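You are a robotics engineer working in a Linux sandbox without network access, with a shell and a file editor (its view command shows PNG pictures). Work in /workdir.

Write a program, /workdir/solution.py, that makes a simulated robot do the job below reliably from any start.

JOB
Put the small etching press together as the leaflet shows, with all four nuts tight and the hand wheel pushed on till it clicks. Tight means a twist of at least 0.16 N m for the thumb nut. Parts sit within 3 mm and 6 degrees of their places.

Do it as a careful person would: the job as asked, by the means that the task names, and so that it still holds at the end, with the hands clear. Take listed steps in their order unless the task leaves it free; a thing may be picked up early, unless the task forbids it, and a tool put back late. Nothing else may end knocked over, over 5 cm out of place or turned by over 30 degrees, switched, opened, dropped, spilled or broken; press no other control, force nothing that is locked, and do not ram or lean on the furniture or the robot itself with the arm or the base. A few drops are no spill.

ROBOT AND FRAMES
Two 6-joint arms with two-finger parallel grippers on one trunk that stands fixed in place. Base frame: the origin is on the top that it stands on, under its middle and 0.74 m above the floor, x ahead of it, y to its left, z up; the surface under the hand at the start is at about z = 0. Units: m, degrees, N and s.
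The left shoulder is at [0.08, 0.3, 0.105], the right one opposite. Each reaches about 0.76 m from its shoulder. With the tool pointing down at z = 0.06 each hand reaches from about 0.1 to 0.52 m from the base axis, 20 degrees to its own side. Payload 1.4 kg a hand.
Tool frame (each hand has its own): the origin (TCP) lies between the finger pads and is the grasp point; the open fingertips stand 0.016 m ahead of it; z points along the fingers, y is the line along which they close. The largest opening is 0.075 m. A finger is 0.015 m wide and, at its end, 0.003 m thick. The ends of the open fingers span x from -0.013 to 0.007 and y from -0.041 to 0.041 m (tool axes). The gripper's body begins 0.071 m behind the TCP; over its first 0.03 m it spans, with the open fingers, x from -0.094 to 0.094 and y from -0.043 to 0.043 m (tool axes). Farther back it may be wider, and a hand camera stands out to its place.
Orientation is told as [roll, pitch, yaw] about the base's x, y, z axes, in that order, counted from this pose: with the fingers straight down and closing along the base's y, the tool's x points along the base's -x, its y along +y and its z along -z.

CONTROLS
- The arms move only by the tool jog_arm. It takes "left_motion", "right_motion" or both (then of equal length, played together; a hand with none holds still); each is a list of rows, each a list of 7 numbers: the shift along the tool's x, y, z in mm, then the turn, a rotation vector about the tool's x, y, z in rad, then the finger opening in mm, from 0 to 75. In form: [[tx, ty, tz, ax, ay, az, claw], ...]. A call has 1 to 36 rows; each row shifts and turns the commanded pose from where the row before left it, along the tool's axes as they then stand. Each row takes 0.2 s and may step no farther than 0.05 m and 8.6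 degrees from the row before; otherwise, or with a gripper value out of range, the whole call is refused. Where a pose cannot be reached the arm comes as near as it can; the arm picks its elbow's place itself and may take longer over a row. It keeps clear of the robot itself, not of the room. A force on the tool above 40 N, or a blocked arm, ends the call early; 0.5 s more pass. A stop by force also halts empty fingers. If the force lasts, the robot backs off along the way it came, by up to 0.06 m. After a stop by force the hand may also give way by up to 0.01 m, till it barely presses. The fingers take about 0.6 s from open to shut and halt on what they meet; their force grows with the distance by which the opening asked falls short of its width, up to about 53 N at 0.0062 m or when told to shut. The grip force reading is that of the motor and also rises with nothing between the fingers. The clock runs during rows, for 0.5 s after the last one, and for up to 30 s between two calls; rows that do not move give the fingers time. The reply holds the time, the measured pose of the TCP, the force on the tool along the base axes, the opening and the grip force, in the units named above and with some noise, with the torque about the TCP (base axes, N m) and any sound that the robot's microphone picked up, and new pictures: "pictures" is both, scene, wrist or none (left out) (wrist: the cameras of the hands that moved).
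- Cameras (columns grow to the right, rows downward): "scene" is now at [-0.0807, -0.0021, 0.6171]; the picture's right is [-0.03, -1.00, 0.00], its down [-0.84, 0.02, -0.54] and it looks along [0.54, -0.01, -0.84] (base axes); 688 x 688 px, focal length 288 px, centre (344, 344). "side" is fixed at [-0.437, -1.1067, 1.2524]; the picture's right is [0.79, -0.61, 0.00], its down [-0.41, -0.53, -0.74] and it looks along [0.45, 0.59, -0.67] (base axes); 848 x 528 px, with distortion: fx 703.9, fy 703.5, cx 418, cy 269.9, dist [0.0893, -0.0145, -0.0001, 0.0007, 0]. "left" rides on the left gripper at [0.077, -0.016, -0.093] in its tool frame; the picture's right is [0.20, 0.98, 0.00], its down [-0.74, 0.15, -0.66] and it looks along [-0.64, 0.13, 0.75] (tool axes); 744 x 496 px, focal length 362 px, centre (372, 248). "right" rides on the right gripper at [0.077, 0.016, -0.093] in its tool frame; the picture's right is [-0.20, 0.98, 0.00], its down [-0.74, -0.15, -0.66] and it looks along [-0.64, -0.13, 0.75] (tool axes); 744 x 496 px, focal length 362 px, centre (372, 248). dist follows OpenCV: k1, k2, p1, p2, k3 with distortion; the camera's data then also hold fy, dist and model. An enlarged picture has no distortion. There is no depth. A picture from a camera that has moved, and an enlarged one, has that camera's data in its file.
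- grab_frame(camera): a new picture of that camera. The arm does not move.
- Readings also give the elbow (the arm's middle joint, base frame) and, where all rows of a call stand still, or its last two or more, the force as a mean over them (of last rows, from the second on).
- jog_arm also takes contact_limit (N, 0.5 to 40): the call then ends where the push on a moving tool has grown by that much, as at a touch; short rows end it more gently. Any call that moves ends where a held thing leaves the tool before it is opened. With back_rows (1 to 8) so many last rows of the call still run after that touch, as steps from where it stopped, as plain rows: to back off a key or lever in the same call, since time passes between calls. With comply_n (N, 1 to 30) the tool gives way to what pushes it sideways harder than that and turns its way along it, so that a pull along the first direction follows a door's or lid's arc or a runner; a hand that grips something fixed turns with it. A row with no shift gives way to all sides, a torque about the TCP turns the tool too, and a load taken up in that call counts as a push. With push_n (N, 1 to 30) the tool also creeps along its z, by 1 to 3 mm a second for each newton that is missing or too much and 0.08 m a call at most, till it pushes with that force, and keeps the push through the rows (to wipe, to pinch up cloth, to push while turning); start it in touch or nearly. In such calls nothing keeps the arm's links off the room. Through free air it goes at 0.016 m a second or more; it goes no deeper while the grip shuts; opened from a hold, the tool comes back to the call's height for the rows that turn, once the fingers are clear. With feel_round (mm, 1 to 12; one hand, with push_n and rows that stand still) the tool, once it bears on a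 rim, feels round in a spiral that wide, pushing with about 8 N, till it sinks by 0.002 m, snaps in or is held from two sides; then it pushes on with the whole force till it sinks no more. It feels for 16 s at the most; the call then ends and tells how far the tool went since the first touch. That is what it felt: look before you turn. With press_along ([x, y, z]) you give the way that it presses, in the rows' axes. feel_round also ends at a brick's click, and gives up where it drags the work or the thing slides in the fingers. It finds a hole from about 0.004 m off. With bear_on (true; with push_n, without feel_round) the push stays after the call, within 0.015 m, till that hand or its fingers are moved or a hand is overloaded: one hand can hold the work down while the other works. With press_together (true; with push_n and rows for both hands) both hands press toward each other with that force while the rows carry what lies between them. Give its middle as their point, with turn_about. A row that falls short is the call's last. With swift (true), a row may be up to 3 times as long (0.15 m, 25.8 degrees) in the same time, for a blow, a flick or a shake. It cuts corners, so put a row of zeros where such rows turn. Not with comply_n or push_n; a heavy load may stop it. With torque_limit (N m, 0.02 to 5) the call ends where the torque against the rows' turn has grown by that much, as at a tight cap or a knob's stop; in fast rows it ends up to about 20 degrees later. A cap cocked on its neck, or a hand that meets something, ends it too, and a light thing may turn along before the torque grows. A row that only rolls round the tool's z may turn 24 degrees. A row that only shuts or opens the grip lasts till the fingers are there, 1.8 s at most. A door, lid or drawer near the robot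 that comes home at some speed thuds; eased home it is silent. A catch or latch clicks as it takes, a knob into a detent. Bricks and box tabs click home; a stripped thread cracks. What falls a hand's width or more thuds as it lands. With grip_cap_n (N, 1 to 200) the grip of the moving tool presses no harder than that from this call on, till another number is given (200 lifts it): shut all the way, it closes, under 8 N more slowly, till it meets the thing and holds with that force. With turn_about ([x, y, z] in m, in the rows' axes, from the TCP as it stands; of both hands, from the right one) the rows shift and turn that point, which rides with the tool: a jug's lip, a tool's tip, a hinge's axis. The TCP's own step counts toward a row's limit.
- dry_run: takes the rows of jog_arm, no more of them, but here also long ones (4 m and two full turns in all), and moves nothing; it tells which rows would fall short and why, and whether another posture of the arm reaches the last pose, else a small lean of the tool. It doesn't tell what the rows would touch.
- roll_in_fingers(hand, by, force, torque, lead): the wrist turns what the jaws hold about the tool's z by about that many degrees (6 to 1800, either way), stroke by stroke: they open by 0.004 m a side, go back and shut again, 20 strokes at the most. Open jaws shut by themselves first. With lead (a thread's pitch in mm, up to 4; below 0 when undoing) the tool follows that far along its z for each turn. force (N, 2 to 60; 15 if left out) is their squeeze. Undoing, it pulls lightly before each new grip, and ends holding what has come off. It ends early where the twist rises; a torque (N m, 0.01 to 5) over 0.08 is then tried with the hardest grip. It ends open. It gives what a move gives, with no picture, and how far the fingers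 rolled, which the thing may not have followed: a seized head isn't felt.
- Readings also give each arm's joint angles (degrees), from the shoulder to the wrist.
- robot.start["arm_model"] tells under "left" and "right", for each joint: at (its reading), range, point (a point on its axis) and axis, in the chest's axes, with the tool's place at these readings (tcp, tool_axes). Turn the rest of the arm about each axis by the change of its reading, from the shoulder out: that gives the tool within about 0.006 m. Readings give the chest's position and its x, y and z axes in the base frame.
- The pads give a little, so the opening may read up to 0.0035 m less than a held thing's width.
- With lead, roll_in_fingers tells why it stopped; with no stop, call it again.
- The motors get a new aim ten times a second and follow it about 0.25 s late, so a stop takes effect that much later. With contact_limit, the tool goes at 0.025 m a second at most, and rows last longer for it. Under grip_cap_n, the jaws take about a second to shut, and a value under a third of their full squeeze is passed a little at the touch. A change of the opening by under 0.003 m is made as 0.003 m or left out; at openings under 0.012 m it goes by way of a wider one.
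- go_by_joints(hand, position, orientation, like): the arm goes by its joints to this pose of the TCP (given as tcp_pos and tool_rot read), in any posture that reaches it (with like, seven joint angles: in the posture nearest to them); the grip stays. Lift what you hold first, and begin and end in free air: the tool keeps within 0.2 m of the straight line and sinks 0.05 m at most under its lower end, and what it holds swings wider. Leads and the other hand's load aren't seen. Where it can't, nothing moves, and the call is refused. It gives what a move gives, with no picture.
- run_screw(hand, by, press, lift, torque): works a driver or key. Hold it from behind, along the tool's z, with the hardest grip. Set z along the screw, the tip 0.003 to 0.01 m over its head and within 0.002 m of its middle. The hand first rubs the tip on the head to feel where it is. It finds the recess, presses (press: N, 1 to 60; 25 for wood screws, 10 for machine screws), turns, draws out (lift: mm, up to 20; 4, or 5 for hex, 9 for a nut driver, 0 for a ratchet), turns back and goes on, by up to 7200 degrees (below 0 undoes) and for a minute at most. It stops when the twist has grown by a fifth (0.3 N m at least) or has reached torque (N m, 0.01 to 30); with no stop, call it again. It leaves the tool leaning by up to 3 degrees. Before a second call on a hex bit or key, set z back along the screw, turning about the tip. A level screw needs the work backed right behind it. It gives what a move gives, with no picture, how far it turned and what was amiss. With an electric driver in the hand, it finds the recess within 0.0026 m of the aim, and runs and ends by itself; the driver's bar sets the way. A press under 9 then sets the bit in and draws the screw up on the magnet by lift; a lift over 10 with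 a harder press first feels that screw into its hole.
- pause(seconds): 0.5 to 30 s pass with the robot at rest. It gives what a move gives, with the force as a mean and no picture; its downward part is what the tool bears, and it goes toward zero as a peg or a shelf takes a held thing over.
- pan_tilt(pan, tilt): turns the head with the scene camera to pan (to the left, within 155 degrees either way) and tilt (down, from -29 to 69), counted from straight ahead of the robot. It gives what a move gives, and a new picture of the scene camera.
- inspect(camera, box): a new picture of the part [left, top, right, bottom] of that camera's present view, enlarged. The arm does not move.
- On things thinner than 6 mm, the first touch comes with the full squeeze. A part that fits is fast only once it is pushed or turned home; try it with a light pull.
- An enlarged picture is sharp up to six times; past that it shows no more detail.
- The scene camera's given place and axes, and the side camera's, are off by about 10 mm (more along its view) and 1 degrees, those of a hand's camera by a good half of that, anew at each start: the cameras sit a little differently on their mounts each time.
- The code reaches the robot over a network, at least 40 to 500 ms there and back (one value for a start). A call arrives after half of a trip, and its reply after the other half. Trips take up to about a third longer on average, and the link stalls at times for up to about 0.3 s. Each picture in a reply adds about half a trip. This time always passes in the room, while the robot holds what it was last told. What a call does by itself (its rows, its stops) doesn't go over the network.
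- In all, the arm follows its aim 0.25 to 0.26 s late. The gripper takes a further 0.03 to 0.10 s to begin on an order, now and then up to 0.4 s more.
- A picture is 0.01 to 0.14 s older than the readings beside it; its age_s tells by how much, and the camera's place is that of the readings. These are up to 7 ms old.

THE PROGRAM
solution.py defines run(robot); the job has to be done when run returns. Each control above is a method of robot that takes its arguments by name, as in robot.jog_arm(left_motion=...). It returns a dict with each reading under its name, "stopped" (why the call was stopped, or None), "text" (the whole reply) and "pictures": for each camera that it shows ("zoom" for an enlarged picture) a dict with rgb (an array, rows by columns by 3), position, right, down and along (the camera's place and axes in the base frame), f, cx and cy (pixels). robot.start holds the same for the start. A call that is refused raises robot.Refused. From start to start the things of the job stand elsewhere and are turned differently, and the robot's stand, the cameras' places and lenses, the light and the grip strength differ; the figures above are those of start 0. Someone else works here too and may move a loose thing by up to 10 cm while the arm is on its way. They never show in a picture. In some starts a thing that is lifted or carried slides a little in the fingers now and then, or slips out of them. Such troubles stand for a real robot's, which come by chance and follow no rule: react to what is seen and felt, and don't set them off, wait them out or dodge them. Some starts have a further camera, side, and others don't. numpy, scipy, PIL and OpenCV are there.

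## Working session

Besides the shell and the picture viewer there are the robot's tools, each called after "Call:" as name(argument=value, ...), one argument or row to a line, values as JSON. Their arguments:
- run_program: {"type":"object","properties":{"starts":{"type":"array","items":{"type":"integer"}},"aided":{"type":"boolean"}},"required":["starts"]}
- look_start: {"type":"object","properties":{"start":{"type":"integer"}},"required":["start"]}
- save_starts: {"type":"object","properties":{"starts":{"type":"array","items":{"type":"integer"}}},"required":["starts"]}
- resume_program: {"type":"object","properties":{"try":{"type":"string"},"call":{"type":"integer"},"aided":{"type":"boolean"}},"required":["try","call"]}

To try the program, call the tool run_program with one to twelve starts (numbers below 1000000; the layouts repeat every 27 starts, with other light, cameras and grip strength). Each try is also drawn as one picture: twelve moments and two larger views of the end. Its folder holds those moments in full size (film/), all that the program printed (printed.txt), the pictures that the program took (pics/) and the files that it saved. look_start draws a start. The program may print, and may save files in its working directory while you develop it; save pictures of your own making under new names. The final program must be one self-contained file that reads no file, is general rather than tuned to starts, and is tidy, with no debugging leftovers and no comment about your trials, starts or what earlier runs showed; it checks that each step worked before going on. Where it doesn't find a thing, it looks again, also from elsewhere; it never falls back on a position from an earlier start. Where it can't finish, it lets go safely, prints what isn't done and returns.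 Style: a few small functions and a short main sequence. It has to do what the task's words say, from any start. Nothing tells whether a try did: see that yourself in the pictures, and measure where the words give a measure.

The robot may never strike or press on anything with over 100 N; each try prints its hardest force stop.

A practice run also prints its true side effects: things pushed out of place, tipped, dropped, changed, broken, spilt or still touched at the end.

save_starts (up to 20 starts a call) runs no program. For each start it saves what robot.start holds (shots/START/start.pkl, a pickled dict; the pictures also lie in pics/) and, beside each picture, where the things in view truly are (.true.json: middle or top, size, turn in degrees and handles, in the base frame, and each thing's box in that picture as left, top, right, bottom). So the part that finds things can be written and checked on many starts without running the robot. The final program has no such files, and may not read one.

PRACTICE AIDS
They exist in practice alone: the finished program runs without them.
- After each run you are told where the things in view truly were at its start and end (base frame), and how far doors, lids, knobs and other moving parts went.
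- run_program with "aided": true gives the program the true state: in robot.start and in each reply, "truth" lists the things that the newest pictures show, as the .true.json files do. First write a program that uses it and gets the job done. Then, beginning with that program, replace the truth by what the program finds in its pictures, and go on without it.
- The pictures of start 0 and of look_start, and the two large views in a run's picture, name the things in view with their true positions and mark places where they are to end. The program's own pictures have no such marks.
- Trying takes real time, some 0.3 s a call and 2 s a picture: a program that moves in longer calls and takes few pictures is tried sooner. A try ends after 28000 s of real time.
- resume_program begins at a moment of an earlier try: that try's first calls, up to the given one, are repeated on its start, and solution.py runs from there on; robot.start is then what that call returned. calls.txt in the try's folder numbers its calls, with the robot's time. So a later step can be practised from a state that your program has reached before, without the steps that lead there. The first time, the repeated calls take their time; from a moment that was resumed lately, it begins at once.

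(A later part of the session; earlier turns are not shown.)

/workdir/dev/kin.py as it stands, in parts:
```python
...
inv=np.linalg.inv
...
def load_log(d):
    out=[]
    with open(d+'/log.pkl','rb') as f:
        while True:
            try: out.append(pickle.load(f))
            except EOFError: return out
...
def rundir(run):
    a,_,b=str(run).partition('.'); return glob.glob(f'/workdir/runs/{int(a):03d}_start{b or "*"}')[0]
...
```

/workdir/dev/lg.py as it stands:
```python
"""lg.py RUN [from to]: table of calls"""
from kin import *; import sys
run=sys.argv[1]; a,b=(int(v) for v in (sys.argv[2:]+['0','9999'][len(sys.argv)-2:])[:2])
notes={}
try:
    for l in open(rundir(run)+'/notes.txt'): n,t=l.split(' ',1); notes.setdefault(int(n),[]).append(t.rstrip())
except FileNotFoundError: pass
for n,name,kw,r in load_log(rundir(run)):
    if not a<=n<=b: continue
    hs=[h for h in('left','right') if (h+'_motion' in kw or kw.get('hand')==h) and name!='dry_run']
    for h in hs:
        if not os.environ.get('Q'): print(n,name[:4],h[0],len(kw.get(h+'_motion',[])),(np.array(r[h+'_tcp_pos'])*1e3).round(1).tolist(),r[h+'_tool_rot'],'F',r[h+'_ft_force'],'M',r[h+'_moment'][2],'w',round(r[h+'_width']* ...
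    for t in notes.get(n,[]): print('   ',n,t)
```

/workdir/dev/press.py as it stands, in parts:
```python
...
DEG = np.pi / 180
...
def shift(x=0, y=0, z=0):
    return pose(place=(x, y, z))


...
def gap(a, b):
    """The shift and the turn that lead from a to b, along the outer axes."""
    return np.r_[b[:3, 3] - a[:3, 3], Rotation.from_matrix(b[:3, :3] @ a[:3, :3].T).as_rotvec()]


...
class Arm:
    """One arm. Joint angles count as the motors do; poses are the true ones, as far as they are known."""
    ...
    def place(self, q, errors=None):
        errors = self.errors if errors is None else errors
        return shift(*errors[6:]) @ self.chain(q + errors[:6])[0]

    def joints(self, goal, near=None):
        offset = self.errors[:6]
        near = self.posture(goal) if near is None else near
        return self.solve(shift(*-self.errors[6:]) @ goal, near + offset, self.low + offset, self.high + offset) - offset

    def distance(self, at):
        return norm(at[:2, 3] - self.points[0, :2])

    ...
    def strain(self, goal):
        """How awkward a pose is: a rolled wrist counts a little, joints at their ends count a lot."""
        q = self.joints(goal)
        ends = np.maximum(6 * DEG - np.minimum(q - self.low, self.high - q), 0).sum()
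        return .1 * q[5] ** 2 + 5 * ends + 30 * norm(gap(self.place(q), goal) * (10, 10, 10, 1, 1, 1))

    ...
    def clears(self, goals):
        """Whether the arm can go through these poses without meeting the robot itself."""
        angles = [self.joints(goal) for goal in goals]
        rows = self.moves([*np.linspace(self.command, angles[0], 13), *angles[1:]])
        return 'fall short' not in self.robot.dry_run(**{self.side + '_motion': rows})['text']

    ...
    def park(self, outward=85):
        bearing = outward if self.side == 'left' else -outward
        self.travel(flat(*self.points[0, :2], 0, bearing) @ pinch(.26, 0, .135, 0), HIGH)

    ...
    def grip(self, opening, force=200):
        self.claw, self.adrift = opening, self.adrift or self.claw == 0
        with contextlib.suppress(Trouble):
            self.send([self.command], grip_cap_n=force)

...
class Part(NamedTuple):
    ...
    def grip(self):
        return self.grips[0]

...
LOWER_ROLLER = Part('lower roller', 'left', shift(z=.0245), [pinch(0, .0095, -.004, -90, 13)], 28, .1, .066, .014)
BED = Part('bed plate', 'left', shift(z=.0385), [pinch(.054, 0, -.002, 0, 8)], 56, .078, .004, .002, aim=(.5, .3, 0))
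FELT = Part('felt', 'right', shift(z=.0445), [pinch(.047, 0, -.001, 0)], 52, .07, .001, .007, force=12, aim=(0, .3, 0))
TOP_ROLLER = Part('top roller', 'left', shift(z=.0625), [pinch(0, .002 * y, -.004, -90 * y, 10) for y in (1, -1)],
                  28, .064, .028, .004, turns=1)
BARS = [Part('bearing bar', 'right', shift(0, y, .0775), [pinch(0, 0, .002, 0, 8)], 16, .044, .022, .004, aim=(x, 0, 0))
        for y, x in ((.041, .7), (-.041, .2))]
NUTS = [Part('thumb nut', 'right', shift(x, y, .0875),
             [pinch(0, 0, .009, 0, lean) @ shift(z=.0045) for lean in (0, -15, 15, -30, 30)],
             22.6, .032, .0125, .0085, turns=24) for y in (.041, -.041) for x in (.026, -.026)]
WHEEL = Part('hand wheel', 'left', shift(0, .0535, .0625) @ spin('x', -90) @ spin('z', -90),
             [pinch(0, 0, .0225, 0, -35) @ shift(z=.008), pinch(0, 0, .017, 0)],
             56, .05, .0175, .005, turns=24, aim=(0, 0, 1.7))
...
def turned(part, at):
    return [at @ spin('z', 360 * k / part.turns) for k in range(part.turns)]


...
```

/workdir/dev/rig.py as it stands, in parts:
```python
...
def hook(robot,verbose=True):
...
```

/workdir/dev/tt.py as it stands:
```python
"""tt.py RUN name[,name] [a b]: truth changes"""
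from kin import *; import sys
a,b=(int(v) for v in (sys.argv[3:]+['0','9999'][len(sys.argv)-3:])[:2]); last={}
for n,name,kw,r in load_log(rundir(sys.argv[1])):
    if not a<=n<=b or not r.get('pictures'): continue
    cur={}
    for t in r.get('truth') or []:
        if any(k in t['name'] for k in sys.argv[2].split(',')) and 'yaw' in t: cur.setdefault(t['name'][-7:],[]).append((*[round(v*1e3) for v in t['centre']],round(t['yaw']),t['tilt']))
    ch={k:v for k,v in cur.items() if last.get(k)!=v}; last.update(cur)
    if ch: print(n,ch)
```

```bash
cd /workdir/dev; python3 lg.py 34.41 1030 1060 | grep -v -E "follow miss|match" | cut -c1-240; python3 lg.py 34.46 58 80 | grep -v -E "follow miss|match" | cut -c1-240;  python3 lg.py 34.46 226 236 | grep -v -E "follow miss" | cut -c1-240
```

```text
1030 jog_ r 5 [176.3, -92.1, 72.5] [-11.1, -55.6, 104.7] F [3.2, 5.2, 1.6] M -0.12 w 35.9 0   
1031 jog_ r 6 [177.1, -92.1, 146.4] [-11.6, -55.5, 105.5] F [-3.2, -1.4, -5.4] M 0.02 w 35.9 0   
1032 jog_ r 36 [138.6, -553.4, 153.6] [2.4, -7.7, -65.0] F [-1.1, 6.9, -5.2] M 0.1 w 35.9 0   
1033 jog_ r 7 [76.2, -569.3, 154.3] [-0.8, -3.3, -80.8] F [0.9, 7.6, -6.5] M 0.11 w 35.9 0   
1034 jog_ l 2 [166.7, 72.8, 63.2] [-28.5, -49.7, -63.5] F [0.3, 0.9, 0.5] M 0.0 w 68.1 0   
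1035 jog_ l 2 [166.2, 72.6, 63.3] [-28.6, -49.7, -63.6] F [-0.8, 0.5, -1.3] M -0.05 w 68.1 0   
1036 jog_ l 1 [166.2, 72.5, 63.2] [-28.6, -49.7, -63.6] F [-0.3, 0.3, 0.7] M -0.04 w 68.1 0   
1037 jog_ l 8 [162.1, 118.9, 66.7] [-29.2, -50.8, -62.8] F [-0.4, -4.3, -5.0] M 0.11 w 68.1 0   
    1038 SEAT hand wheel [-0.8 0.4 -1.1 | -0.1 -0.1 0.1] 0.88 [([0.163, 0.056, 0.062], 4.0, 90)] [([0.168, -0.01, 0.05], -176.0, 0)]
    1038 STATE mount11 2068.8
1039 jog_ l 2 [161.3, 118.8, 66.8] [-29.2, -50.9, -63.1] F [0.1, 1.9, -0.1] M -0.04 w 68.1 0   
1040 jog_ l 2 [161.3, 118.8, 66.8] [-29.2, -50.9, -63.1] F [0.9, 2.0, 0.5] M -0.06 w 68.1 0   
1041 jog_ l 10 [161.9, 118.6, 92.4] [-28.6, -51.4, -63.6] F [0.0, -0.1, -4.7] M 0.0 w 68.1 0   ["left hand out of reach, approached as far as the arm can: row 5 (row 5: the arm would meet the robot's body; short by 0.011 m and 0.0 degrees)"
1042 jog_ r 2 [76.6, -570.5, 155.1] [-0.6, -3.6, -80.8] F [0.8, -1.1, 1.3] M -0.01 w 35.9 0   
1043 jog_ r 2 [76.4, -570.5, 155.1] [-0.6, -3.6, -80.8] F [0.1, -0.9, 0.3] M 0.01 w 35.9 0   
1044 jog_ r 3 [76.4, -570.5, 155.1] [-0.6, -3.6, -80.8] F [-0.3, -0.3, -0.6] M -0.01 w 35.9 0   
1045 jog_ l 5 [161.9, 118.6, 92.9] [-28.6, -51.4, -63.6] F [0.7, 0.4, -4.2] M -0.02 w 68.1 0   ["left hand out of reach, approached as far as the arm can: row 1 (row 1: the arm would meet the robot's body; short by 0.013 m and 1.0 degrees)"
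    1045 TROUBLE the left arm was stopped (out of reach)
1046 jog_ l 2 [161.9, 118.6, 93.1] [-28.6, -51.5, -63.6] F [0.7, -0.5, -4.3] M -0.02 w 68.1 0   
1047 jog_ l 2 [162.2, 119.1, 93.6] [-28.5, -51.5, -63.6] F [1.4, -1.8, -3.6] M 0.0 w 68.1 0   
1048 jog_ l 7 [161.9, 118.8, 93.6] [-28.5, -51.5, -63.6] F [1.2, -0.4, -3.1] M 0.01 w 68.1 0   ["left hand out of reach, approached as far as the arm can: row 1 (row 1: the arm would meet the robot's body; short by 0.011 m and 1.0 degrees)"
1049 jog_ r 2 [76.3, -570.5, 155.1] [-0.6, -3.6, -80.8] F [0.2, -0.1, -0.5] M -0.03 w 35.9 0   
1050 jog_ r 2 [76.3, -570.5, 155.1] [-0.6, -3.6, -80.8] F [0.1, -1.0, -0.5] M 0.0 w 35.9 0   
1051 jog_ r 3 [76.3, -570.5, 155.1] [-0.6, -3.6, -80.8] F [-0.1, -1.5, -0.3] M -0.02 w 35.9 0   
1052 jog_ l 5 [161.9, 118.6, 94.1] [-28.4, -51.6, -63.7] F [0.6, 0.6, -3.2] M 0.02 w 68.1 0   ["left hand out of reach, approached as far as the arm can: row 1 (row 1: the arm would meet the robot's body; short by 0.012 m and 1.0 degrees)"]
    1052 TROUBLE the left arm was stopped (out of reach)
1053 jog_ l 2 [162.0, 118.6, 94.1] [-28.4, -51.6, -63.7] F [0.7, 0.3, -3.9] M 0.0 w 68.1 0   
1054 jog_ l 2 [162.5, 118.9, 94.3] [-28.4, -51.6, -63.6] F [1.0, -2.0, -2.3] M 0.01 w 68.1 0   
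1055 jog_ l 7 [162.9, 118.7, 142.9] [-28.8, -51.2, -63.3] F [-3.4, -1.3, -4.7] M 0.01 w 68.1 0   
1056 jog_ r 2 [76.3, -570.5, 155.1] [-0.6, -3.6, -80.8] F [0.1, -0.6, -0.3] M 0.0 w 35.9 0   
1057 jog_ r 2 [76.3, -570.5, 155.1] [-0.6, -3.6, -80.8] F [-0.3, 0.1, 0.0] M -0.01 w 35.9 0   
1058 jog_ r 3 [76.3, -570.5, 155.1] [-0.6, -3.6, -80.8] F [0.3, 0.1, -0.4] M 0.0 w 35.9 0   
1059 go_b l 0 [162.2, 118.5, 143.1] [-29.0, -51.0, -63.3] F [-0.9, -0.8, 0.4] M -0.05 w 68.1 0   
1060 jog_ l 36 [98.3, 543.8, 151.0] [-2.7, 2.1, 81.8] F [-0.5, -7.9, -3.9] M -0.09 w 68.1 0   
58 jog_ r 3 [178.8, -89.6, 138.4] [1.5, 1.0, 86.0] F [2.8, 4.6, 4.0] M 0.07 w 45.2 0   
    59 LABEL 21.0
60 jog_ r 9 [177.1, -93.8, 73.3] [2.6, 1.0, 85.8] F [-2.0, 0.1, 2.5] M -0.06 w 45.2 0   
62 jog_ r 6 [178.6, -95.5, 32.3] [1.8, 1.1, 85.8] F [-1.9, 0.4, 3.9] M -0.06 w 45.2 0   
63 jog_ r 1 [178.8, -94.9, 31.6] [1.8, 0.9, 85.8] F [-2.2, 1.3, 5.6] M 0.08 w 9.9 50   
64 jog_ r 1 [178.9, -95.4, 31.6] [1.6, 0.4, 85.9] F [-0.5, 9.9, 6.5] M -0.06 w 9.9 50   
65 jog_ r 1 [178.6, -98.2, 30.9] [1.4, -3.6, 86.1] F [1.1, 12.4, 5.2] M -0.58 w 10.1 50   
66 jog_ r 1 [178.7, -98.7, 30.9] [1.0, -4.2, 86.5] F [2.2, 12.0, 5.6] M -0.81 w 10.1 50   
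67 jog_ r 1 [179.0, -100.1, 30.8] [0.9, -4.1, 87.0] F [2.6, 12.2, 4.2] M -0.99 w 10.1 50   
68 jog_ r 1 [179.3, -104.7, 30.8] [1.2, -3.2, 88.9] F [-1.2, 11.7, 1.4] M -0.74 w 10.1 50   
69 jog_ r 1 [179.8, -111.1, 30.6] [1.3, -1.7, 91.4] F [1.5, 7.3, 0.3] M -0.39 w 10.1 50   
70 jog_ r 1 [180.0, -114.5, 31.0] [1.3, -0.9, 92.3] F [0.9, 5.1, -2.0] M -0.08 w 9.9 50   
71 jog_ r 1 [178.4, -111.3, 31.0] [1.5, -1.5, 92.2] F [0.5, -1.1, -0.3] M 0.0 w 9.9 50  stopped in row 1 (right hand): the arm was blocked; the commanded pose is now the measured one ['stops so far: 1', 'stopped in row 1 (right hand): the a
72 jog_ r 2 [178.7, -110.7, 30.7] [1.4, -1.6, 92.2] F [0.4, 0.8, -0.9] M -0.02 w 9.9 50   ['stops so far: 1']
73 jog_ r 2 [179.2, -110.7, 30.7] [1.4, -1.7, 92.1] F [-0.3, 2.8, 0.8] M 0.05 w 9.9 50   ['stops so far: 1']
74 jog_ r 1 [179.0, -110.7, 30.6] [1.4, -1.7, 92.1] F [1.3, 2.3, 1.0] M -0.03 w 40.0 0   ['stops so far: 1']
75 jog_ r 8 [179.1, -108.9, 137.9] [1.3, 1.5, 92.0] F [-1.6, -6.2, -4.1] M 0.07 w 40.0 0   ['stops so far: 1']
    75 TROUBLE the right arm was stopped (stopped in row 1 (right hand): the arm was blocked; the commanded pose is now the measured one)
76 jog_ l 2 [82.5, 563.1, 157.2] [-0.6, -1.8, 85.4] F [-0.5, 3.4, 3.1] M -0.04 w 75.1 0   ['stops so far: 1']
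77 jog_ l 2 [82.1, 563.2, 157.3] [-0.6, -1.8, 85.5] F [0.1, 1.2, 1.0] M -0.04 w 75.1 0   ['stops so far: 1']
78 jog_ l 3 [82.0, 563.2, 157.3] [-0.6, -1.8, 85.5] F [0.8, 0.9, 1.3] M -0.05 w 75.1 0   ['stops so far: 1']
79 jog_ r 2 [178.9, -109.4, 138.1] [1.4, 1.8, 91.9] F [-1.1, -4.0, -1.8] M 0.05 w 40.0 0   ['stops so far: 1']
80 jog_ r 2 [179.1, -109.5, 138.2] [1.4, 1.8, 91.8] F [-0.5, -0.2, 0.4] M 0.05 w 40.0 0   ['stops so far: 1']
226 jog_ r 9 [130.9, 94.6, 141.6] [2.3, -8.8, 88.9] F [-1.8, -12.0, -5.0] M -0.12 w 67.1 0   ['stops so far: 1']
227 jog_ r 6 [131.2, 80.8, 76.5] [1.6, -5.3, 88.0] F [2.8, 10.8, 2.0] M 0.02 w 67.1 0   ['stops so far: 1']
    228 match bed plate 1.00 moved [12.1 54.7 2.6 | 0.6 -0.1 0.2]
229 jog_ r 13 [142.9, 161.7, 78.7] [1.9, -8.4, 88.7] F [-2.1, -13.0, -2.9] M -0.09 w 67.1 0   ['stops so far: 1']
230 jog_ r 4 [142.1, 157.5, 33.8] [2.2, -6.4, 88.6] F [3.0, 15.2, 1.8] M -0.08 w 67.1 0   ['stops so far: 1']
    231 match bed plate 1.00 moved [1.7 41.7 1.4 | 0.3 0.1 -0.1]
    231 STEER [-46.1 4.1 -0.8 | 0.1 1.8 -0.0]
232 jog_ r 36 [132.9, 101.4, 17.6] [-0.2, -29.1, 89.4] F [2.0, 12.0, 6.4] M -0.26 w 67.0 0   ['stops so far: 1']
233 jog_ r 18 [137.8, 149.2, 23.6] [1.5, -10.9, 87.5] F [-1.9, -12.5, -1.8] M -0.05 w 67.1 0   ["right hand out of reach, approached as far as the arm can: row 16 (row 16: the arm would meet the robot's body; short by 0.027 m and 0.0 degree
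    233 TROUBLE the right arm was stopped (out of reach)
234 jog_ l 2 [81.7, 558.5, 153.1] [0.4, -0.4, 85.4] F [-1.5, -0.2, 0.5] M -0.04 w 68.2 0   ['stops so far: 1']
235 jog_ l 2 [81.4, 558.5, 153.1] [0.4, -0.4, 85.4] F [-0.4, 0.2, 0.6] M -0.01 w 68.2 0   ['stops so far: 1']
236 jog_ l 3 [81.4, 558.5, 153.1] [0.4, -0.4, 85.4] F [-0.9, 0.4, 0.0] M -0.04 w 68.2 0   ['stops so far: 1']
```

```bash
cd /workdir/dev; python3 tt.py 34.46 bed 150 300 | head -20; Q=1 python3 lg.py 34.46 190 300 | grep -E "PUT|SURVEY|GRASP|TROUBLE|HELD" | cut -c1-250
cat > ../solution.py <<'E'
import sys; sys.path.insert(0,'/workdir/dev')
from rig import *
import re
def run(robot):
    robot=hook(robot); arm=Arm(robot,'left'); arm.park(15); arm.grip(56); arm.held=inv(WHEEL.grip)
    for fy in (-.05,-.02,.01):
        for fx in (.15,.16,.17,.18,.19):
            out=[]
            frame=shift(fx,fy)
            seat=min(turned(WHEEL,WHEEL.seat),key=lambda at:arm.strain(frame@at@shift(z=WHEEL.rim)@inv(arm.held)))
            for clear in (0,.025,.05,.08,.11):
                at=frame@seat@shift(z=clear)@inv(arm.held)
                out.append(''.join('o' if arm.clears([shift(z=h)@at]) else 'X' for h in (0,.02,.04,.06,.08)))
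            print(fy,fx,out,np.degrees(arm.joints(at)).round(),(at[:3,3]*1e3).round())
E
```

```text
150 {'d plate': [(440, 197, 16, -94, 0)]}
208 {'d plate': [(440, 197, 39, -94, 1)]}
228 {'d plate': [(144, 116, 3, -89, 0)]}
231 {'d plate': [(146, 157, 3, -89, 0)]}
246 {'d plate': [(137, 154, 3, -92, 0)]}
265 {'d plate': [(139, 152, 34, -92, 1)]}
286 {'d plate': [(140, 60, 3, -44, 0)]}
296 {'d plate': [(141, 62, 25, -45, 1)]}
299 {'d plate': [(256, -96, 118, -175, 1)]}
    192 SURVEY [265.8 -99.3 0.0 | 0.0 0.0 4.2] [12.6 1.0 0.0 | 0.0 0.0 0.0] 1 {'bed plate': [[447.0, 191.0]], 'felt': [[302.0, -294.0]], 'hand wheel': [[306.0, -430.0]], 'bearing bar': [[382.0, -273.0], [445.0, -273.0]], 'thumb nut': [[453.0, -371.0]
    205 GRASP bed plate [0.6 0.7 1.1 | 0.4 0.3 -0.3]
    208 HELD [0.6 -0.1 -0.6 | 0.0 -0.4 -0.7]
    208 PUT [140.0 60.0 0.0 | -0.0 -0.0 -90.0]
    233 TROUBLE the right arm was stopped (out of reach)
    249 SURVEY [265.8 -99.3 0.0 | 0.0 0.0 4.2] [12.6 1.0 0.0 | 0.0 0.0 0.0] 1 {'bed plate': [[140.0, 144.0]], 'felt': [[302.0, -294.0]], 'hand wheel': [[307.0, -430.0]], 'bearing bar': [[382.0, -273.0], [445.0, -273.0]], 'thumb nut': [[453.0, -371.0]
    262 GRASP bed plate [-0.6 0.9 4.4 | 0.2 0.0 -0.2]
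    265 HELD [-0.5 -0.1 4.3 | 0.2 0.3 -0.2]
    265 PUT [140.0 60.0 0.0 | 0.0 0.0 -45.0]
    293 GRASP bed plate [-1.3 1.5 3.9 | 0.1 0.2 -0.0]
    296 HELD [-1.3 -0.1 4.3 | -0.3 -0.1 -0.0]
```

Call:
run_program(
  starts=[41],
  aided=true,
)

```text
start 41: the program ran to its end; ended at 38 s after 378 calls; force stops 0; side effects: none; picture: runs/035_start41/film.png
truly, at the start (base frame, m): press frame middle [0.361, 0.091, 0.05], turned 102.0 degrees; lower roller middle [0.328, 0.294, 0.019], turned -88.0 degrees; bed plate middle [0.445, 0.369, 0.016], turned -88.0 degrees; felt pad middle [0.295, -0.14, 0.015], turned -90.0 degrees; top roller middle [0.316, 0.369, 0.019], turned -88.0 degrees; bearing bar middle [0.375, -0.12, 0.016], turned -90.0 degrees; bearing bar middle [0.44, -0.12, 0.016], turned -90.0 degrees; thumb nut middle [0.41, -0.198, 0.012], turned 28.0 degrees; thumb nut middle [0.258, -0.334, 0.007], turned -159.0 degrees; thumb nut middle [0.463, -0.288, 0.012], turned -122.0 degrees; thumb nut middle [0.378, -0.359, 0.007], turned 138.0 degrees; hand wheel middle [0.228, -0.261, 0.015], turned -46.0 degrees; roller tray middle [0.37, 0.366, 0.007], turned -88.0 degrees; fittings tray middle [0.365, -0.18, 0.008], turned -90.0 degrees; yellow t-shirt middle [0.603, -0.321, 0.032], its own corners (two of the hem, then the upper outer ends) [[0.524, -0.325, 0.001], [0.596, -0.317, 0.001], [0.652, -0.419, 0.001], [0.548, -0.244, 0.001]], the middle of its top edge [0.687, -0.343, 0.005], 21% lying open; press leaflet middle [0.62, 0.09, 0.133], turned -90.0 degrees
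truly, at the end (base frame, m): press frame middle [0.361, 0.091, 0.05], turned 102.0 degrees; lower roller middle [0.328, 0.294, 0.019], turned -88.0 degrees; bed plate middle [0.445, 0.369, 0.016], turned -88.0 degrees; felt pad middle [0.295, -0.14, 0.015], turned -90.0 degrees; top roller middle [0.316, 0.369, 0.019], turned -88.0 degrees; bearing bar middle [0.375, -0.12, 0.016], turned -90.0 degrees; bearing bar middle [0.44, -0.12, 0.016], turned -90.0 degrees; thumb nut middle [0.41, -0.198, 0.012], turned 28.0 degrees; thumb nut middle [0.258, -0.334, 0.007], turned -159.0 degrees; thumb nut middle [0.463, -0.288, 0.012], turned -122.0 degrees; thumb nut middle [0.378, -0.359, 0.007], turned 138.0 degrees; hand wheel middle [0.228, -0.261, 0.015], turned -46.0 degrees; roller tray middle [0.37, 0.366, 0.007], turned -88.0 degrees; fittings tray middle [0.365, -0.18, 0.008], turned -90.0 degrees; yellow t-shirt middle [0.603, -0.321, 0.032], its own corners (two of the hem, then the upper outer ends) [[0.524, -0.325, 0.001], [0.596, -0.317, 0.001], [0.652, -0.419, 0.001], [0.548, -0.244, 0.001]], the middle of its top edge [0.687, -0.343, 0.005], 21% lying open; fern print tea towel middle [0.614, 0.522, 0.029], its own corners [[0.506, 0.554, 0.001], [0.582, 0.458, 0.001], [0.649, 0.461, 0.001], [0.599, 0.612, 0.001]], 22% lying open
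-0.05 0.15 ['ooooo', 'ooooo', 'ooooo', 'ooooo', 'XXXoo'] [ 14.  -1. 139.  67.  27. -67.] [153. 142.  66.]
-0.05 0.16 ['ooooo', 'ooooo', 'ooooo', 'ooooo', 'ooooo'] [ 13.   2. 137.  68.  27. -69.] [163. 142.  66.]
-0.05 0.17 ['ooooo', 'ooooo', 'ooooo', 'ooooo', 'ooooo'] [ 15. -12. 141.  58.  30. -64.] [172. 142.  66.]
-0.05 0.18 ['ooooo', 'ooooo', 'ooooo', 'ooooo', 'ooooo'] [ 14.  -9. 139.  59.  30. -65.] [182. 142.  66.]
-0.05 0.19 ['ooooo', 'ooooo', 'ooooo', 'ooooo', 'ooooo'] [ 13.  -6. 137.  59.  30. -67.] [192. 142.  66.]
-0.02 0.15 ['ooooo', 'ooooo', 'ooXoo', 'XXXXo', 'XXXXo'] [  8. -30. 149.  65.  34. -77.] [151. 172.  67.]
-0.02 0.16 ['ooooo', 'ooooo', 'ooooo', 'ooXoo', 'ooooo'] [  7. -27. 147.  64.  34. -78.] [161. 172.  67.]
-0.02 0.17 ['ooooo', 'ooooo', 'ooooo', 'ooooo', 'ooooo'] [  7. -24. 146.  63.  34. -78.] [171. 172.  67.]
-0.02 0.18 ['ooooo', 'ooooo', 'ooooo', 'ooooo', 'ooooo'] [  6. -21. 144.  63.  34. -79.] [181. 172.  67.]
-0.02 0.19 ['ooooo', 'ooooo', 'ooooo', 'ooooo', 'ooooo'] [  6. -18. 142.  62.  34. -80.] [191. 172.  67.]
0.01 0.15 ['ooooo', 'XXXoo', 'XXXXo', 'XXXXo', 'XXXoo'] [ -13.  -53.  156.   81.   34. -114.] [149. 202.  67.]
0.01 0.16 ['ooooo', 'Xoooo', 'XXXoo', 'XXXoo', 'XXooo'] [ -11.  -51.  155.   77.   34. -110.] [159. 202.  67.]
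0.01 0.17 ['ooooo', 'ooooo', 'Xoooo', 'ooooo', 'ooooo'] [ -10.  -48.  155.   73.   34. -107.] [169. 202.  67.]
0.01 0.18 ['ooooo', 'ooooo', 'ooooo', 'ooooo', 'ooooo'] [  -9.  -45.  154.   69.   34. -105.] [179. 202.  67.]
0.01 0.19 ['ooooo', 'ooooo', 'ooooo', 'ooooo', 'ooooo'] [  -8.  -43.  154.   65.   34. -104.] [189. 202.  67.]
```

```bash
cd /workdir/dev; cat > rm3.py <<'E'
from rig import *
class Rb:
    def __init__(s,run): L=load_log(rundir(run)); s.start=dict(L[0][3]); s.n=0
r=Rb('34.41'); R=Arm(r,'right'); Lf=Arm(r,'left')
print(np.degrees(R.low).round(),np.degrees(R.high).round())
def lean(arm,goal):
    g=gap(arm.place(arm.joints(goal)),goal); return round(norm(g[3:])/DEG,1)
for fy in (-.05,-.03,-.01,.01,.03):
  for fx in (.18,.2,.22,.24):
    f=shift(fx,fy); out=[]
    for part in [LOWER_ROLLER,BED,FELT,TOP_ROLLER,BARS[0],NUTS[0]]:
        arm=R if part.side=='right' else Lf; held=inv(part.grip)
        seat=min(turned(part,part.seat),key=lambda at:arm.strain(f@at@shift(z=part.rim)@part.grip))
        out.append((lean(arm,f@seat@shift(z=part.rim+.0045)@part.grip),lean(arm,f@seat@shift(z=part.clear)@part.grip)))
    print(fy,fx,' '.join(f'{a}/{b}' for a,b in out),round(R.distance(f@NUTS[0].seat),3))
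E
python3 rm3.py
```

```text
[-146.  -86.    4.  -86.    4. -116.] [170. 116. 172.  86. 176. 116.]
-0.05 0.18 0.0/0.0 0.0/0.0 0.0/0.0 0.0/0.0 0.0/0.0 0.0/0.0 0.326
-0.05 0.2 0.0/0.0 0.0/0.0 0.0/0.0 0.0/0.0 0.0/0.0 0.0/0.0 0.335
-0.05 0.22 0.0/0.0 0.0/0.0 0.0/0.0 0.0/0.0 0.0/0.0 0.0/0.0 0.345
-0.05 0.24 0.0/0.0 0.0/0.0 0.0/0.0 0.0/0.0 0.0/0.0 0.0/0.0 0.357
-0.03 0.18 0.0/0.0 0.0/0.0 0.0/0.0 0.0/0.0 0.0/0.0 0.0/0.0 0.344
-0.03 0.2 0.0/0.0 0.0/0.0 0.0/0.0 0.0/0.0 0.0/0.0 0.0/0.0 0.353
-0.03 0.22 0.0/0.0 0.0/0.0 0.0/0.0 0.0/0.0 0.0/0.0 0.0/0.0 0.362
-0.03 0.24 0.0/0.0 0.0/0.0 0.0/0.0 0.0/0.0 0.0/0.0 0.0/0.0 0.373
-0.01 0.18 0.0/0.0 0.0/0.0 0.0/0.0 0.0/0.0 0.0/0.0 0.0/0.0 0.362
-0.01 0.2 0.0/0.0 0.0/0.0 0.0/0.0 0.0/0.0 0.0/0.0 0.0/0.0 0.37
-0.01 0.22 0.0/0.0 0.0/0.0 0.0/0.0 0.0/0.0 0.0/0.0 0.0/0.0 0.38
-0.01 0.24 0.0/0.0 0.0/0.0 0.0/0.0 0.0/0.0 0.0/0.0 0.0/0.0 0.39
0.01 0.18 0.0/0.0 0.0/0.0 0.0/0.0 0.0/0.0 0.0/0.0 0.0/0.0 0.38
0.01 0.2 0.0/0.0 0.0/0.0 0.0/0.0 0.0/0.0 0.0/0.0 0.0/0.0 0.388
0.01 0.22 0.0/0.0 0.0/0.0 0.0/0.0 0.0/0.0 0.0/0.0 0.0/0.0 0.397
0.01 0.24 0.0/0.0 0.0/0.0 0.0/0.3 0.0/0.0 0.0/0.0 0.0/0.6 0.407
0.03 0.18 0.0/0.0 0.0/0.0 0.0/0.0 0.0/0.0 0.0/0.0 0.0/0.0 0.399
0.03 0.2 0.0/0.0 0.0/0.0 0.0/0.0 0.0/0.0 0.0/0.0 0.0/0.0 0.406
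0.03 0.22 0.0/0.0 0.0/0.0 0.0/0.6 0.0/0.0 0.0/0.0 0.0/1.0 0.415
0.03 0.24 0.0/0.0 0.0/0.0 0.0/1.9 0.0/0.0 0.0/0.7 0.0/2.0 0.424
```

```bash
cd /workdir/dev; python3 lg.py 34.43 236 300 | grep -v -E "follow miss" | cut -c1-150 | head -120
```

```text
236 jog_ l 7 [296.0, -67.0, 119.6] [3.0, -5.9, -91.0] F [0.3, -0.3, -5.5] M 0.05 w 51.5 13   
237 jog_ l 20 [318.7, 146.3, 127.6] [2.1, 1.1, 2.1] F [8.1, -4.1, 3.8] M -0.07 w 51.5 13   
238 jog_ l 3 [316.1, 143.8, 128.4] [1.5, 2.0, 2.7] F [-0.3, 0.5, 1.1] M -0.11 w 51.5 13   
    239 match felt 0.98 moved [-0.0 -0.0 -0.1 | -0.1 0.1 -0.1]
    239 match shape11 0.80 moved [-1.4 0.9 0.7 | 0.1 0.2 -0.4]
    239 STEER [1.3 -3.0 2.9 | -0.8 -0.6 0.7]
240 jog_ l 13 [317.2, 145.5, 69.8] [2.2, 2.0, 1.9] F [0.5, -0.4, 3.4] M 0.09 w 51.5 13   
    241 match felt 1.00 moved [-0.0 0.0 -0.1 | 0.1 -0.4 -0.0]
    241 match shape11 0.74 moved [-0.0 -1.8 0.3 | 0.0 -0.1 0.2]
    241 STEER [1.6 0.1 8.8 | -0.3 -0.7 -0.2]
242 jog_ l 10 [314.8, 144.2, 62.7] [2.0, 2.7, 2.3] F [3.0, 0.4, 6.0] M -0.04 w 51.5 12   
    243 match felt 1.00 moved [0.1 0.0 -0.1 | -0.0 0.0 0.0]
    243 match shape11 0.74 moved [0.5 0.6 0.0 | -0.0 -0.2 -0.1]
    243 STEER [-0.3 -0.5 2.0 | -0.5 0.2 0.4]
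244 jog_ l 7 [314.7, 144.0, 62.4] [2.0, 2.7, 2.2] F [5.2, 0.8, 12.7] M -0.06 w 51.5 12   
    244 LOWER [-0.4 -0.7 7.2 | -0.5 0.2 0.3]
    245 match felt 1.00 moved [0.0 0.0 -0.0 | -0.0 0.0 0.0]
    245 match shape11 0.69 moved [-0.3 -0.2 -0.1 | -0.0 0.2 0.0]
    245 LOW felt [-0.3 -0.2 7.3 | -0.5 0.1 0.3]
246 jog_ l 3 [313.6, 144.9, 64.3] [2.8, 2.6, 1.9] F [-5.7, 4.4, -3.2] M -0.09 w 51.5 13   
    247 match felt 1.00 moved [-0.1 -0.0 0.0 | -0.0 -0.1 -0.0]
    247 match shape11 0.69 moved [-0.8 0.3 -0.1 | -0.0 0.1 -0.0]
    247 STEER [-0.8 0.2 3.1 | 0.3 -0.2 0.0]
248 jog_ l 10 [313.8, 144.1, 62.6] [2.3, 2.8, 2.0] F [1.3, 0.7, 6.8] M -0.06 w 51.5 12   
    249 match felt 1.00 moved [0.1 -0.0 0.0 | 0.0 0.2 0.1]
    249 match shape11 0.72 moved [0.6 -0.4 0.1 | 0.1 -0.0 0.1]
    249 STEER [-1.0 -0.1 2.0 | -0.3 0.2 0.1]
250 jog_ l 9 [313.6, 143.7, 62.6] [2.2, 2.8, 2.0] F [2.3, 0.2, 4.5] M -0.06 w 51.5 12   
    251 match felt 1.00 moved [0.0 0.0 -0.1 | 0.0 -0.0 -0.0]
    251 match shape11 0.74 moved [0.3 -0.3 -0.4 | -0.1 -0.3 -0.2]
    251 STEER [-1.7 -0.8 2.3 | -0.3 0.5 0.2]
252 jog_ l 9 [313.4, 143.3, 62.4] [2.0, 2.9, 2.0] F [1.0, 0.4, 3.2] M -0.04 w 51.5 12   
    253 match felt 1.00 moved [0.1 0.0 -0.0 | 0.1 0.1 0.0]
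    253 match shape11 0.71 moved [-0.5 0.2 0.1 | 0.1 0.3 0.1]
    253 STEER [-1.6 -1.3 2.0 | -0.5 0.4 0.2]
254 jog_ l 9 [313.3, 143.3, 62.2] [2.0, 2.8, 2.0] F [3.6, -0.5, 5.8] M -0.06 w 51.5 12   
    255 match felt 1.00 moved [0.1 0.0 -0.0 | 0.1 0.1 0.0]
    255 match shape11 0.67 moved [-0.2 -0.2 -0.0 | -0.0 -0.0 0.1]
    255 STEER [-1.5 -1.2 1.8 | -0.4 0.4 0.1]
256 jog_ l 9 [313.5, 143.4, 62.3] [2.1, 2.8, 2.0] F [0.8, -0.2, 4.8] M -0.01 w 51.5 12   
    257 match felt 1.00 moved [-0.0 -0.0 0.0 | -0.0 -0.0 -0.0]
    257 match shape11 0.69 moved [0.3 0.2 -0.0 | 0.1 -0.0 -0.1]
    257 STEER [-1.6 -1.3 1.9 | -0.3 0.4 0.1]
258 jog_ l 9 [313.4, 143.3, 62.2] [2.1, 2.7, 2.0] F [4.1, -1.2, 5.2] M -0.02 w 51.5 12   
    259 match felt 1.00 moved [-0.0 -0.0 0.0 | -0.0 0.0 0.0]
    259 match shape11 0.68 moved [-0.1 -0.2 -0.1 | 0.1 -0.1 0.0]
    259 STEER [-1.5 -1.3 1.8 | -0.4 0.3 0.1]
260 jog_ l 9 [313.5, 143.4, 62.2] [2.1, 2.7, 2.0] F [2.4, -1.3, 4.3] M -0.02 w 51.5 12   
    261 match felt 1.00 moved [-0.0 -0.0 0.0 | 0.0 -0.0 -0.0]
    261 match shape11 0.68 moved [0.1 0.1 0.0 | -0.0 0.1 0.0]
    261 STEER [-1.6 -1.3 1.8 | -0.4 0.3 0.1]
262 jog_ l 9 [313.6, 143.4, 62.2] [2.1, 2.6, 2.0] F [3.3, -1.4, 6.2] M -0.04 w 51.5 12   
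    263 match felt 1.00 moved [0.0 -0.0 0.0 | -0.0 0.0 0.0]
    263 match shape11 0.68 moved [0.2 -0.1 -0.0 | -0.1 -0.1 -0.0]
    263 STEER [-1.6 -1.3 1.8 | -0.3 0.3 0.1]
264 jog_ l 9 [314.3, 143.7, 62.1] [2.2, 2.6, 2.1] F [3.4, -2.0, 5.7] M 0.0 w 51.5 12   
    265 match felt 1.00 moved [0.0 0.0 -0.0 | -0.0 -0.0 -0.0]
    265 match shape11 0.67 moved [0.8 0.4 -0.1 | 0.1 0.0 0.1]
    265 STEER [-1.6 -1.3 1.7 | -0.3 0.2 0.1]
266 jog_ l 9 [314.0, 143.2, 62.1] [2.2, 2.5, 2.0] F [2.9, -1.8, 4.1] M -0.06 w 51.5 13   
    267 match felt 1.00 moved [0.0 -0.0 0.0 | -0.0 0.0 0.0]
    267 match shape11 0.66 moved [-0.4 -0.7 -0.1 | -0.0 -0.1 -0.1]
    267 STEER [-1.5 -1.3 1.7 | -0.3 0.2 0.1]
268 jog_ l 9 [314.1, 143.3, 62.0] [2.2, 2.4, 2.0] F [3.5, -2.8, 5.6] M -0.07 w 51.5 13   
    269 match felt 1.00 moved [-0.0 -0.0 -0.0 | 0.0 -0.0 0.0]
    269 match shape11 0.70 moved [0.1 0.1 -0.1 | 0.0 -0.0 0.0]
    269 STEER [-1.5 -1.2 1.7 | -0.3 0.1 0.1]
270 jog_ l 9 [314.3, 143.5, 62.1] [2.3, 2.3, 2.0] F [1.2, -1.2, 4.8] M -0.03 w 51.5 12   
    271 match felt 1.00 moved [0.0 -0.0 -0.0 | 0.0 -0.0 0.0]
    271 match shape11 0.67 moved [0.2 0.1 0.1 | 0.0 -0.0 0.1]
    271 STEER [-1.5 -1.2 1.6 | -0.2 -0.0 0.0]
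272 jog_ l 9 [314.2, 143.3, 62.0] [2.4, 2.2, 1.9] F [3.7, -2.4, 6.5] M -0.05 w 51.5 12   
    273 match felt 1.00 moved [-0.0 0.0 -0.0 | 0.0 -0.0 -0.0]
    273 match shape11 0.70 moved [-0.3 -0.4 -0.1 | 0.1 0.0 -0.1]
    273 STEER [-1.4 -1.1 1.6 | -0.2 -0.2 -0.1]
274 jog_ l 9 [314.7, 144.0, 62.1] [2.5, 2.1, 2.0] F [2.7, -2.3, 5.6] M -0.1 w 51.5 13   
    275 match felt 1.00 moved [0.0 -0.0 0.0 | -0.0 0.0 0.0]
    275 match shape11 0.69 moved [1.0 0.8 -0.1 | -0.2 -0.1 -0.0]
276 jog_ l 8 [314.7, 144.7, 61.7] [2.2, 1.7, 1.8] F [3.7, -5.7, 14.1] M 0.09 w 51.5 13   
    276 LOWER [-1.8 -1.3 6.7 | -0.1 -0.6 -0.2]
    277 match felt 1.00 moved [-0.0 -0.0 0.0 | 0.0 -0.0 0.0]
    277 match shape11 0.71 moved [-0.6 -0.3 0.4 | 0.3 0.1 0.1]
    277 LOW felt [-1.3 -0.5 6.4 | -0.4 -0.7 -0.3]
278 jog_ l 3 [320.3, 152.2, 64.4] [4.7, 0.2, 1.8] F [-8.9, 3.7, -4.2] M 0.06 w 51.5 13   
    279 match felt 1.00 moved [-0.2 -0.1 0.1 | -0.1 -0.1 -0.1]
    279 match shape11 0.76 moved [-1.7 0.8 -0.3 | 0.2 0.1 -0.1]
    279 STEER [5.9 7.0 2.3 | 2.1 -2.6 -0.0]
280 jog_ l 11 [320.2, 152.2, 63.4] [4.7, 0.1, 1.4] F [2.0, 2.0, 9.0] M -0.06 w 51.5 12   
    281 match felt 1.00 moved [0.1 0.0 -0.1 | -0.1 -0.1 -0.1]
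    281 match shape11 0.77 moved [2.3 0.8 0.2 | 0.0 -0.5 -0.1]
    281 STEER [5.2 8.5 1.2 | 2.1 -2.3 -0.1]
282 jog_ l 11 [320.3, 152.1, 63.5] [4.6, 0.7, 1.6] F [1.1, 2.5, 10.4] M -0.09 w 51.5 12   
    283 match felt 1.00 moved [-0.0 0.0 -0.0 | -0.0 -0.0 -0.0]
    283 match shape11 0.77 moved [-0.4 -0.1 0.2 | -0.0 0.1 -0.0]
    283 STEER [5.3 8.3 1.6 | 1.9 -1.8 0.1]
284 jog_ l 11 [318.0, 148.2, 63.3] [4.2, 1.5, 1.4] F [3.2, 2.3, 11.6] M -0.06 w 51.5 13   
    285 match felt 0.99 moved [-0.1 -0.0 0.2 | 0.1 0.0 0.0]
    285 match shape11 0.73 moved [-0.4 -0.7 -0.0 | -0.1 0.1 0.0]
    285 STEER [2.7 4.5 2.2 | 1.6 -1.0 -0.3]
286 jog_ l 11 [317.2, 147.2, 62.7] [3.1, 2.1, 1.8] F [5.0, 1.3, 13.1] M -0.1 w 51.5 13   
    287 match felt 1.00 moved [-0.0 -0.0 0.0 | 0.0 -0.0 0.0]
    287 match shape11 0.74 moved [-0.2 -0.2 0.0 | -0.1 0.1 0.1]
    287 STEER [1.8 3.0 2.1 | 0.5 -0.5 0.0]
288 jog_ l 10 [316.0, 145.5, 62.4] [2.7, 2.3, 1.8] F [1.4, 3.9, 14.0] M -0.05 w 51.5 12   
    289 match felt 1.00 moved [0.0 0.0 -0.0 | 0.0 -0.0 -0.0]
    289 match shape11 0.72 moved [-0.3 -0.1 0.0 | -0.0 0.0 0.1]
    289 STEER [0.8 1.2 2.0 | 0.1 -0.3 -0.0]
290 jog_ l 10 [316.0, 145.5, 62.5] [2.7, 2.2, 1.9] F [4.3, 0.7, 10.2] M -0.1 w 51.5 13   
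    291 match felt 0.99 moved [-0.0 0.0 -0.0 | -0.0 -0.0 -0.0]
    291 match shape11 0.69 moved [-0.2 -0.5 -0.2 | -0.1 -0.0 -0.0]
    291 STEER [0.7 1.0 1.9 | 0.2 -0.4 0.0]
292 jog_ l 10 [315.9, 145.3, 62.6] [2.7, 2.2, 1.9] F [2.6, 1.4, 8.5] M -0.08 w 51.5 12   
    293 match felt 1.00 moved [0.0 -0.0 0.0 | 0.0 0.0 0.0]
    293 match shape11 0.69 moved [-0.1 -0.1 0.1 | 0.1 -0.0 -0.1]
    293 STEER [0.7 0.9 1.9 | 0.1 -0.3 0.1]
294 jog_ l 10 [315.8, 143.5, 62.4] [2.3, 2.4, 1.9] F [3.3, 1.2, 9.2] M 0.0 w 51.5 13   
    295 match felt 1.00 moved [0.1 0.1 -0.1 | 0.0 0.0 0.0]
    295 match shape11 0.69 moved [0.3 -0.4 -0.1 | -0.1 0.1 -0.2]
    295 STEER [0.2 -0.9 1.9 | -0.2 -0.2 0.3]
296 jog_ l 9 [315.7, 143.5, 62.5] [2.3, 2.3, 1.9] F [2.5, 0.9, 8.5] M -0.06 w 51.5 13   
```

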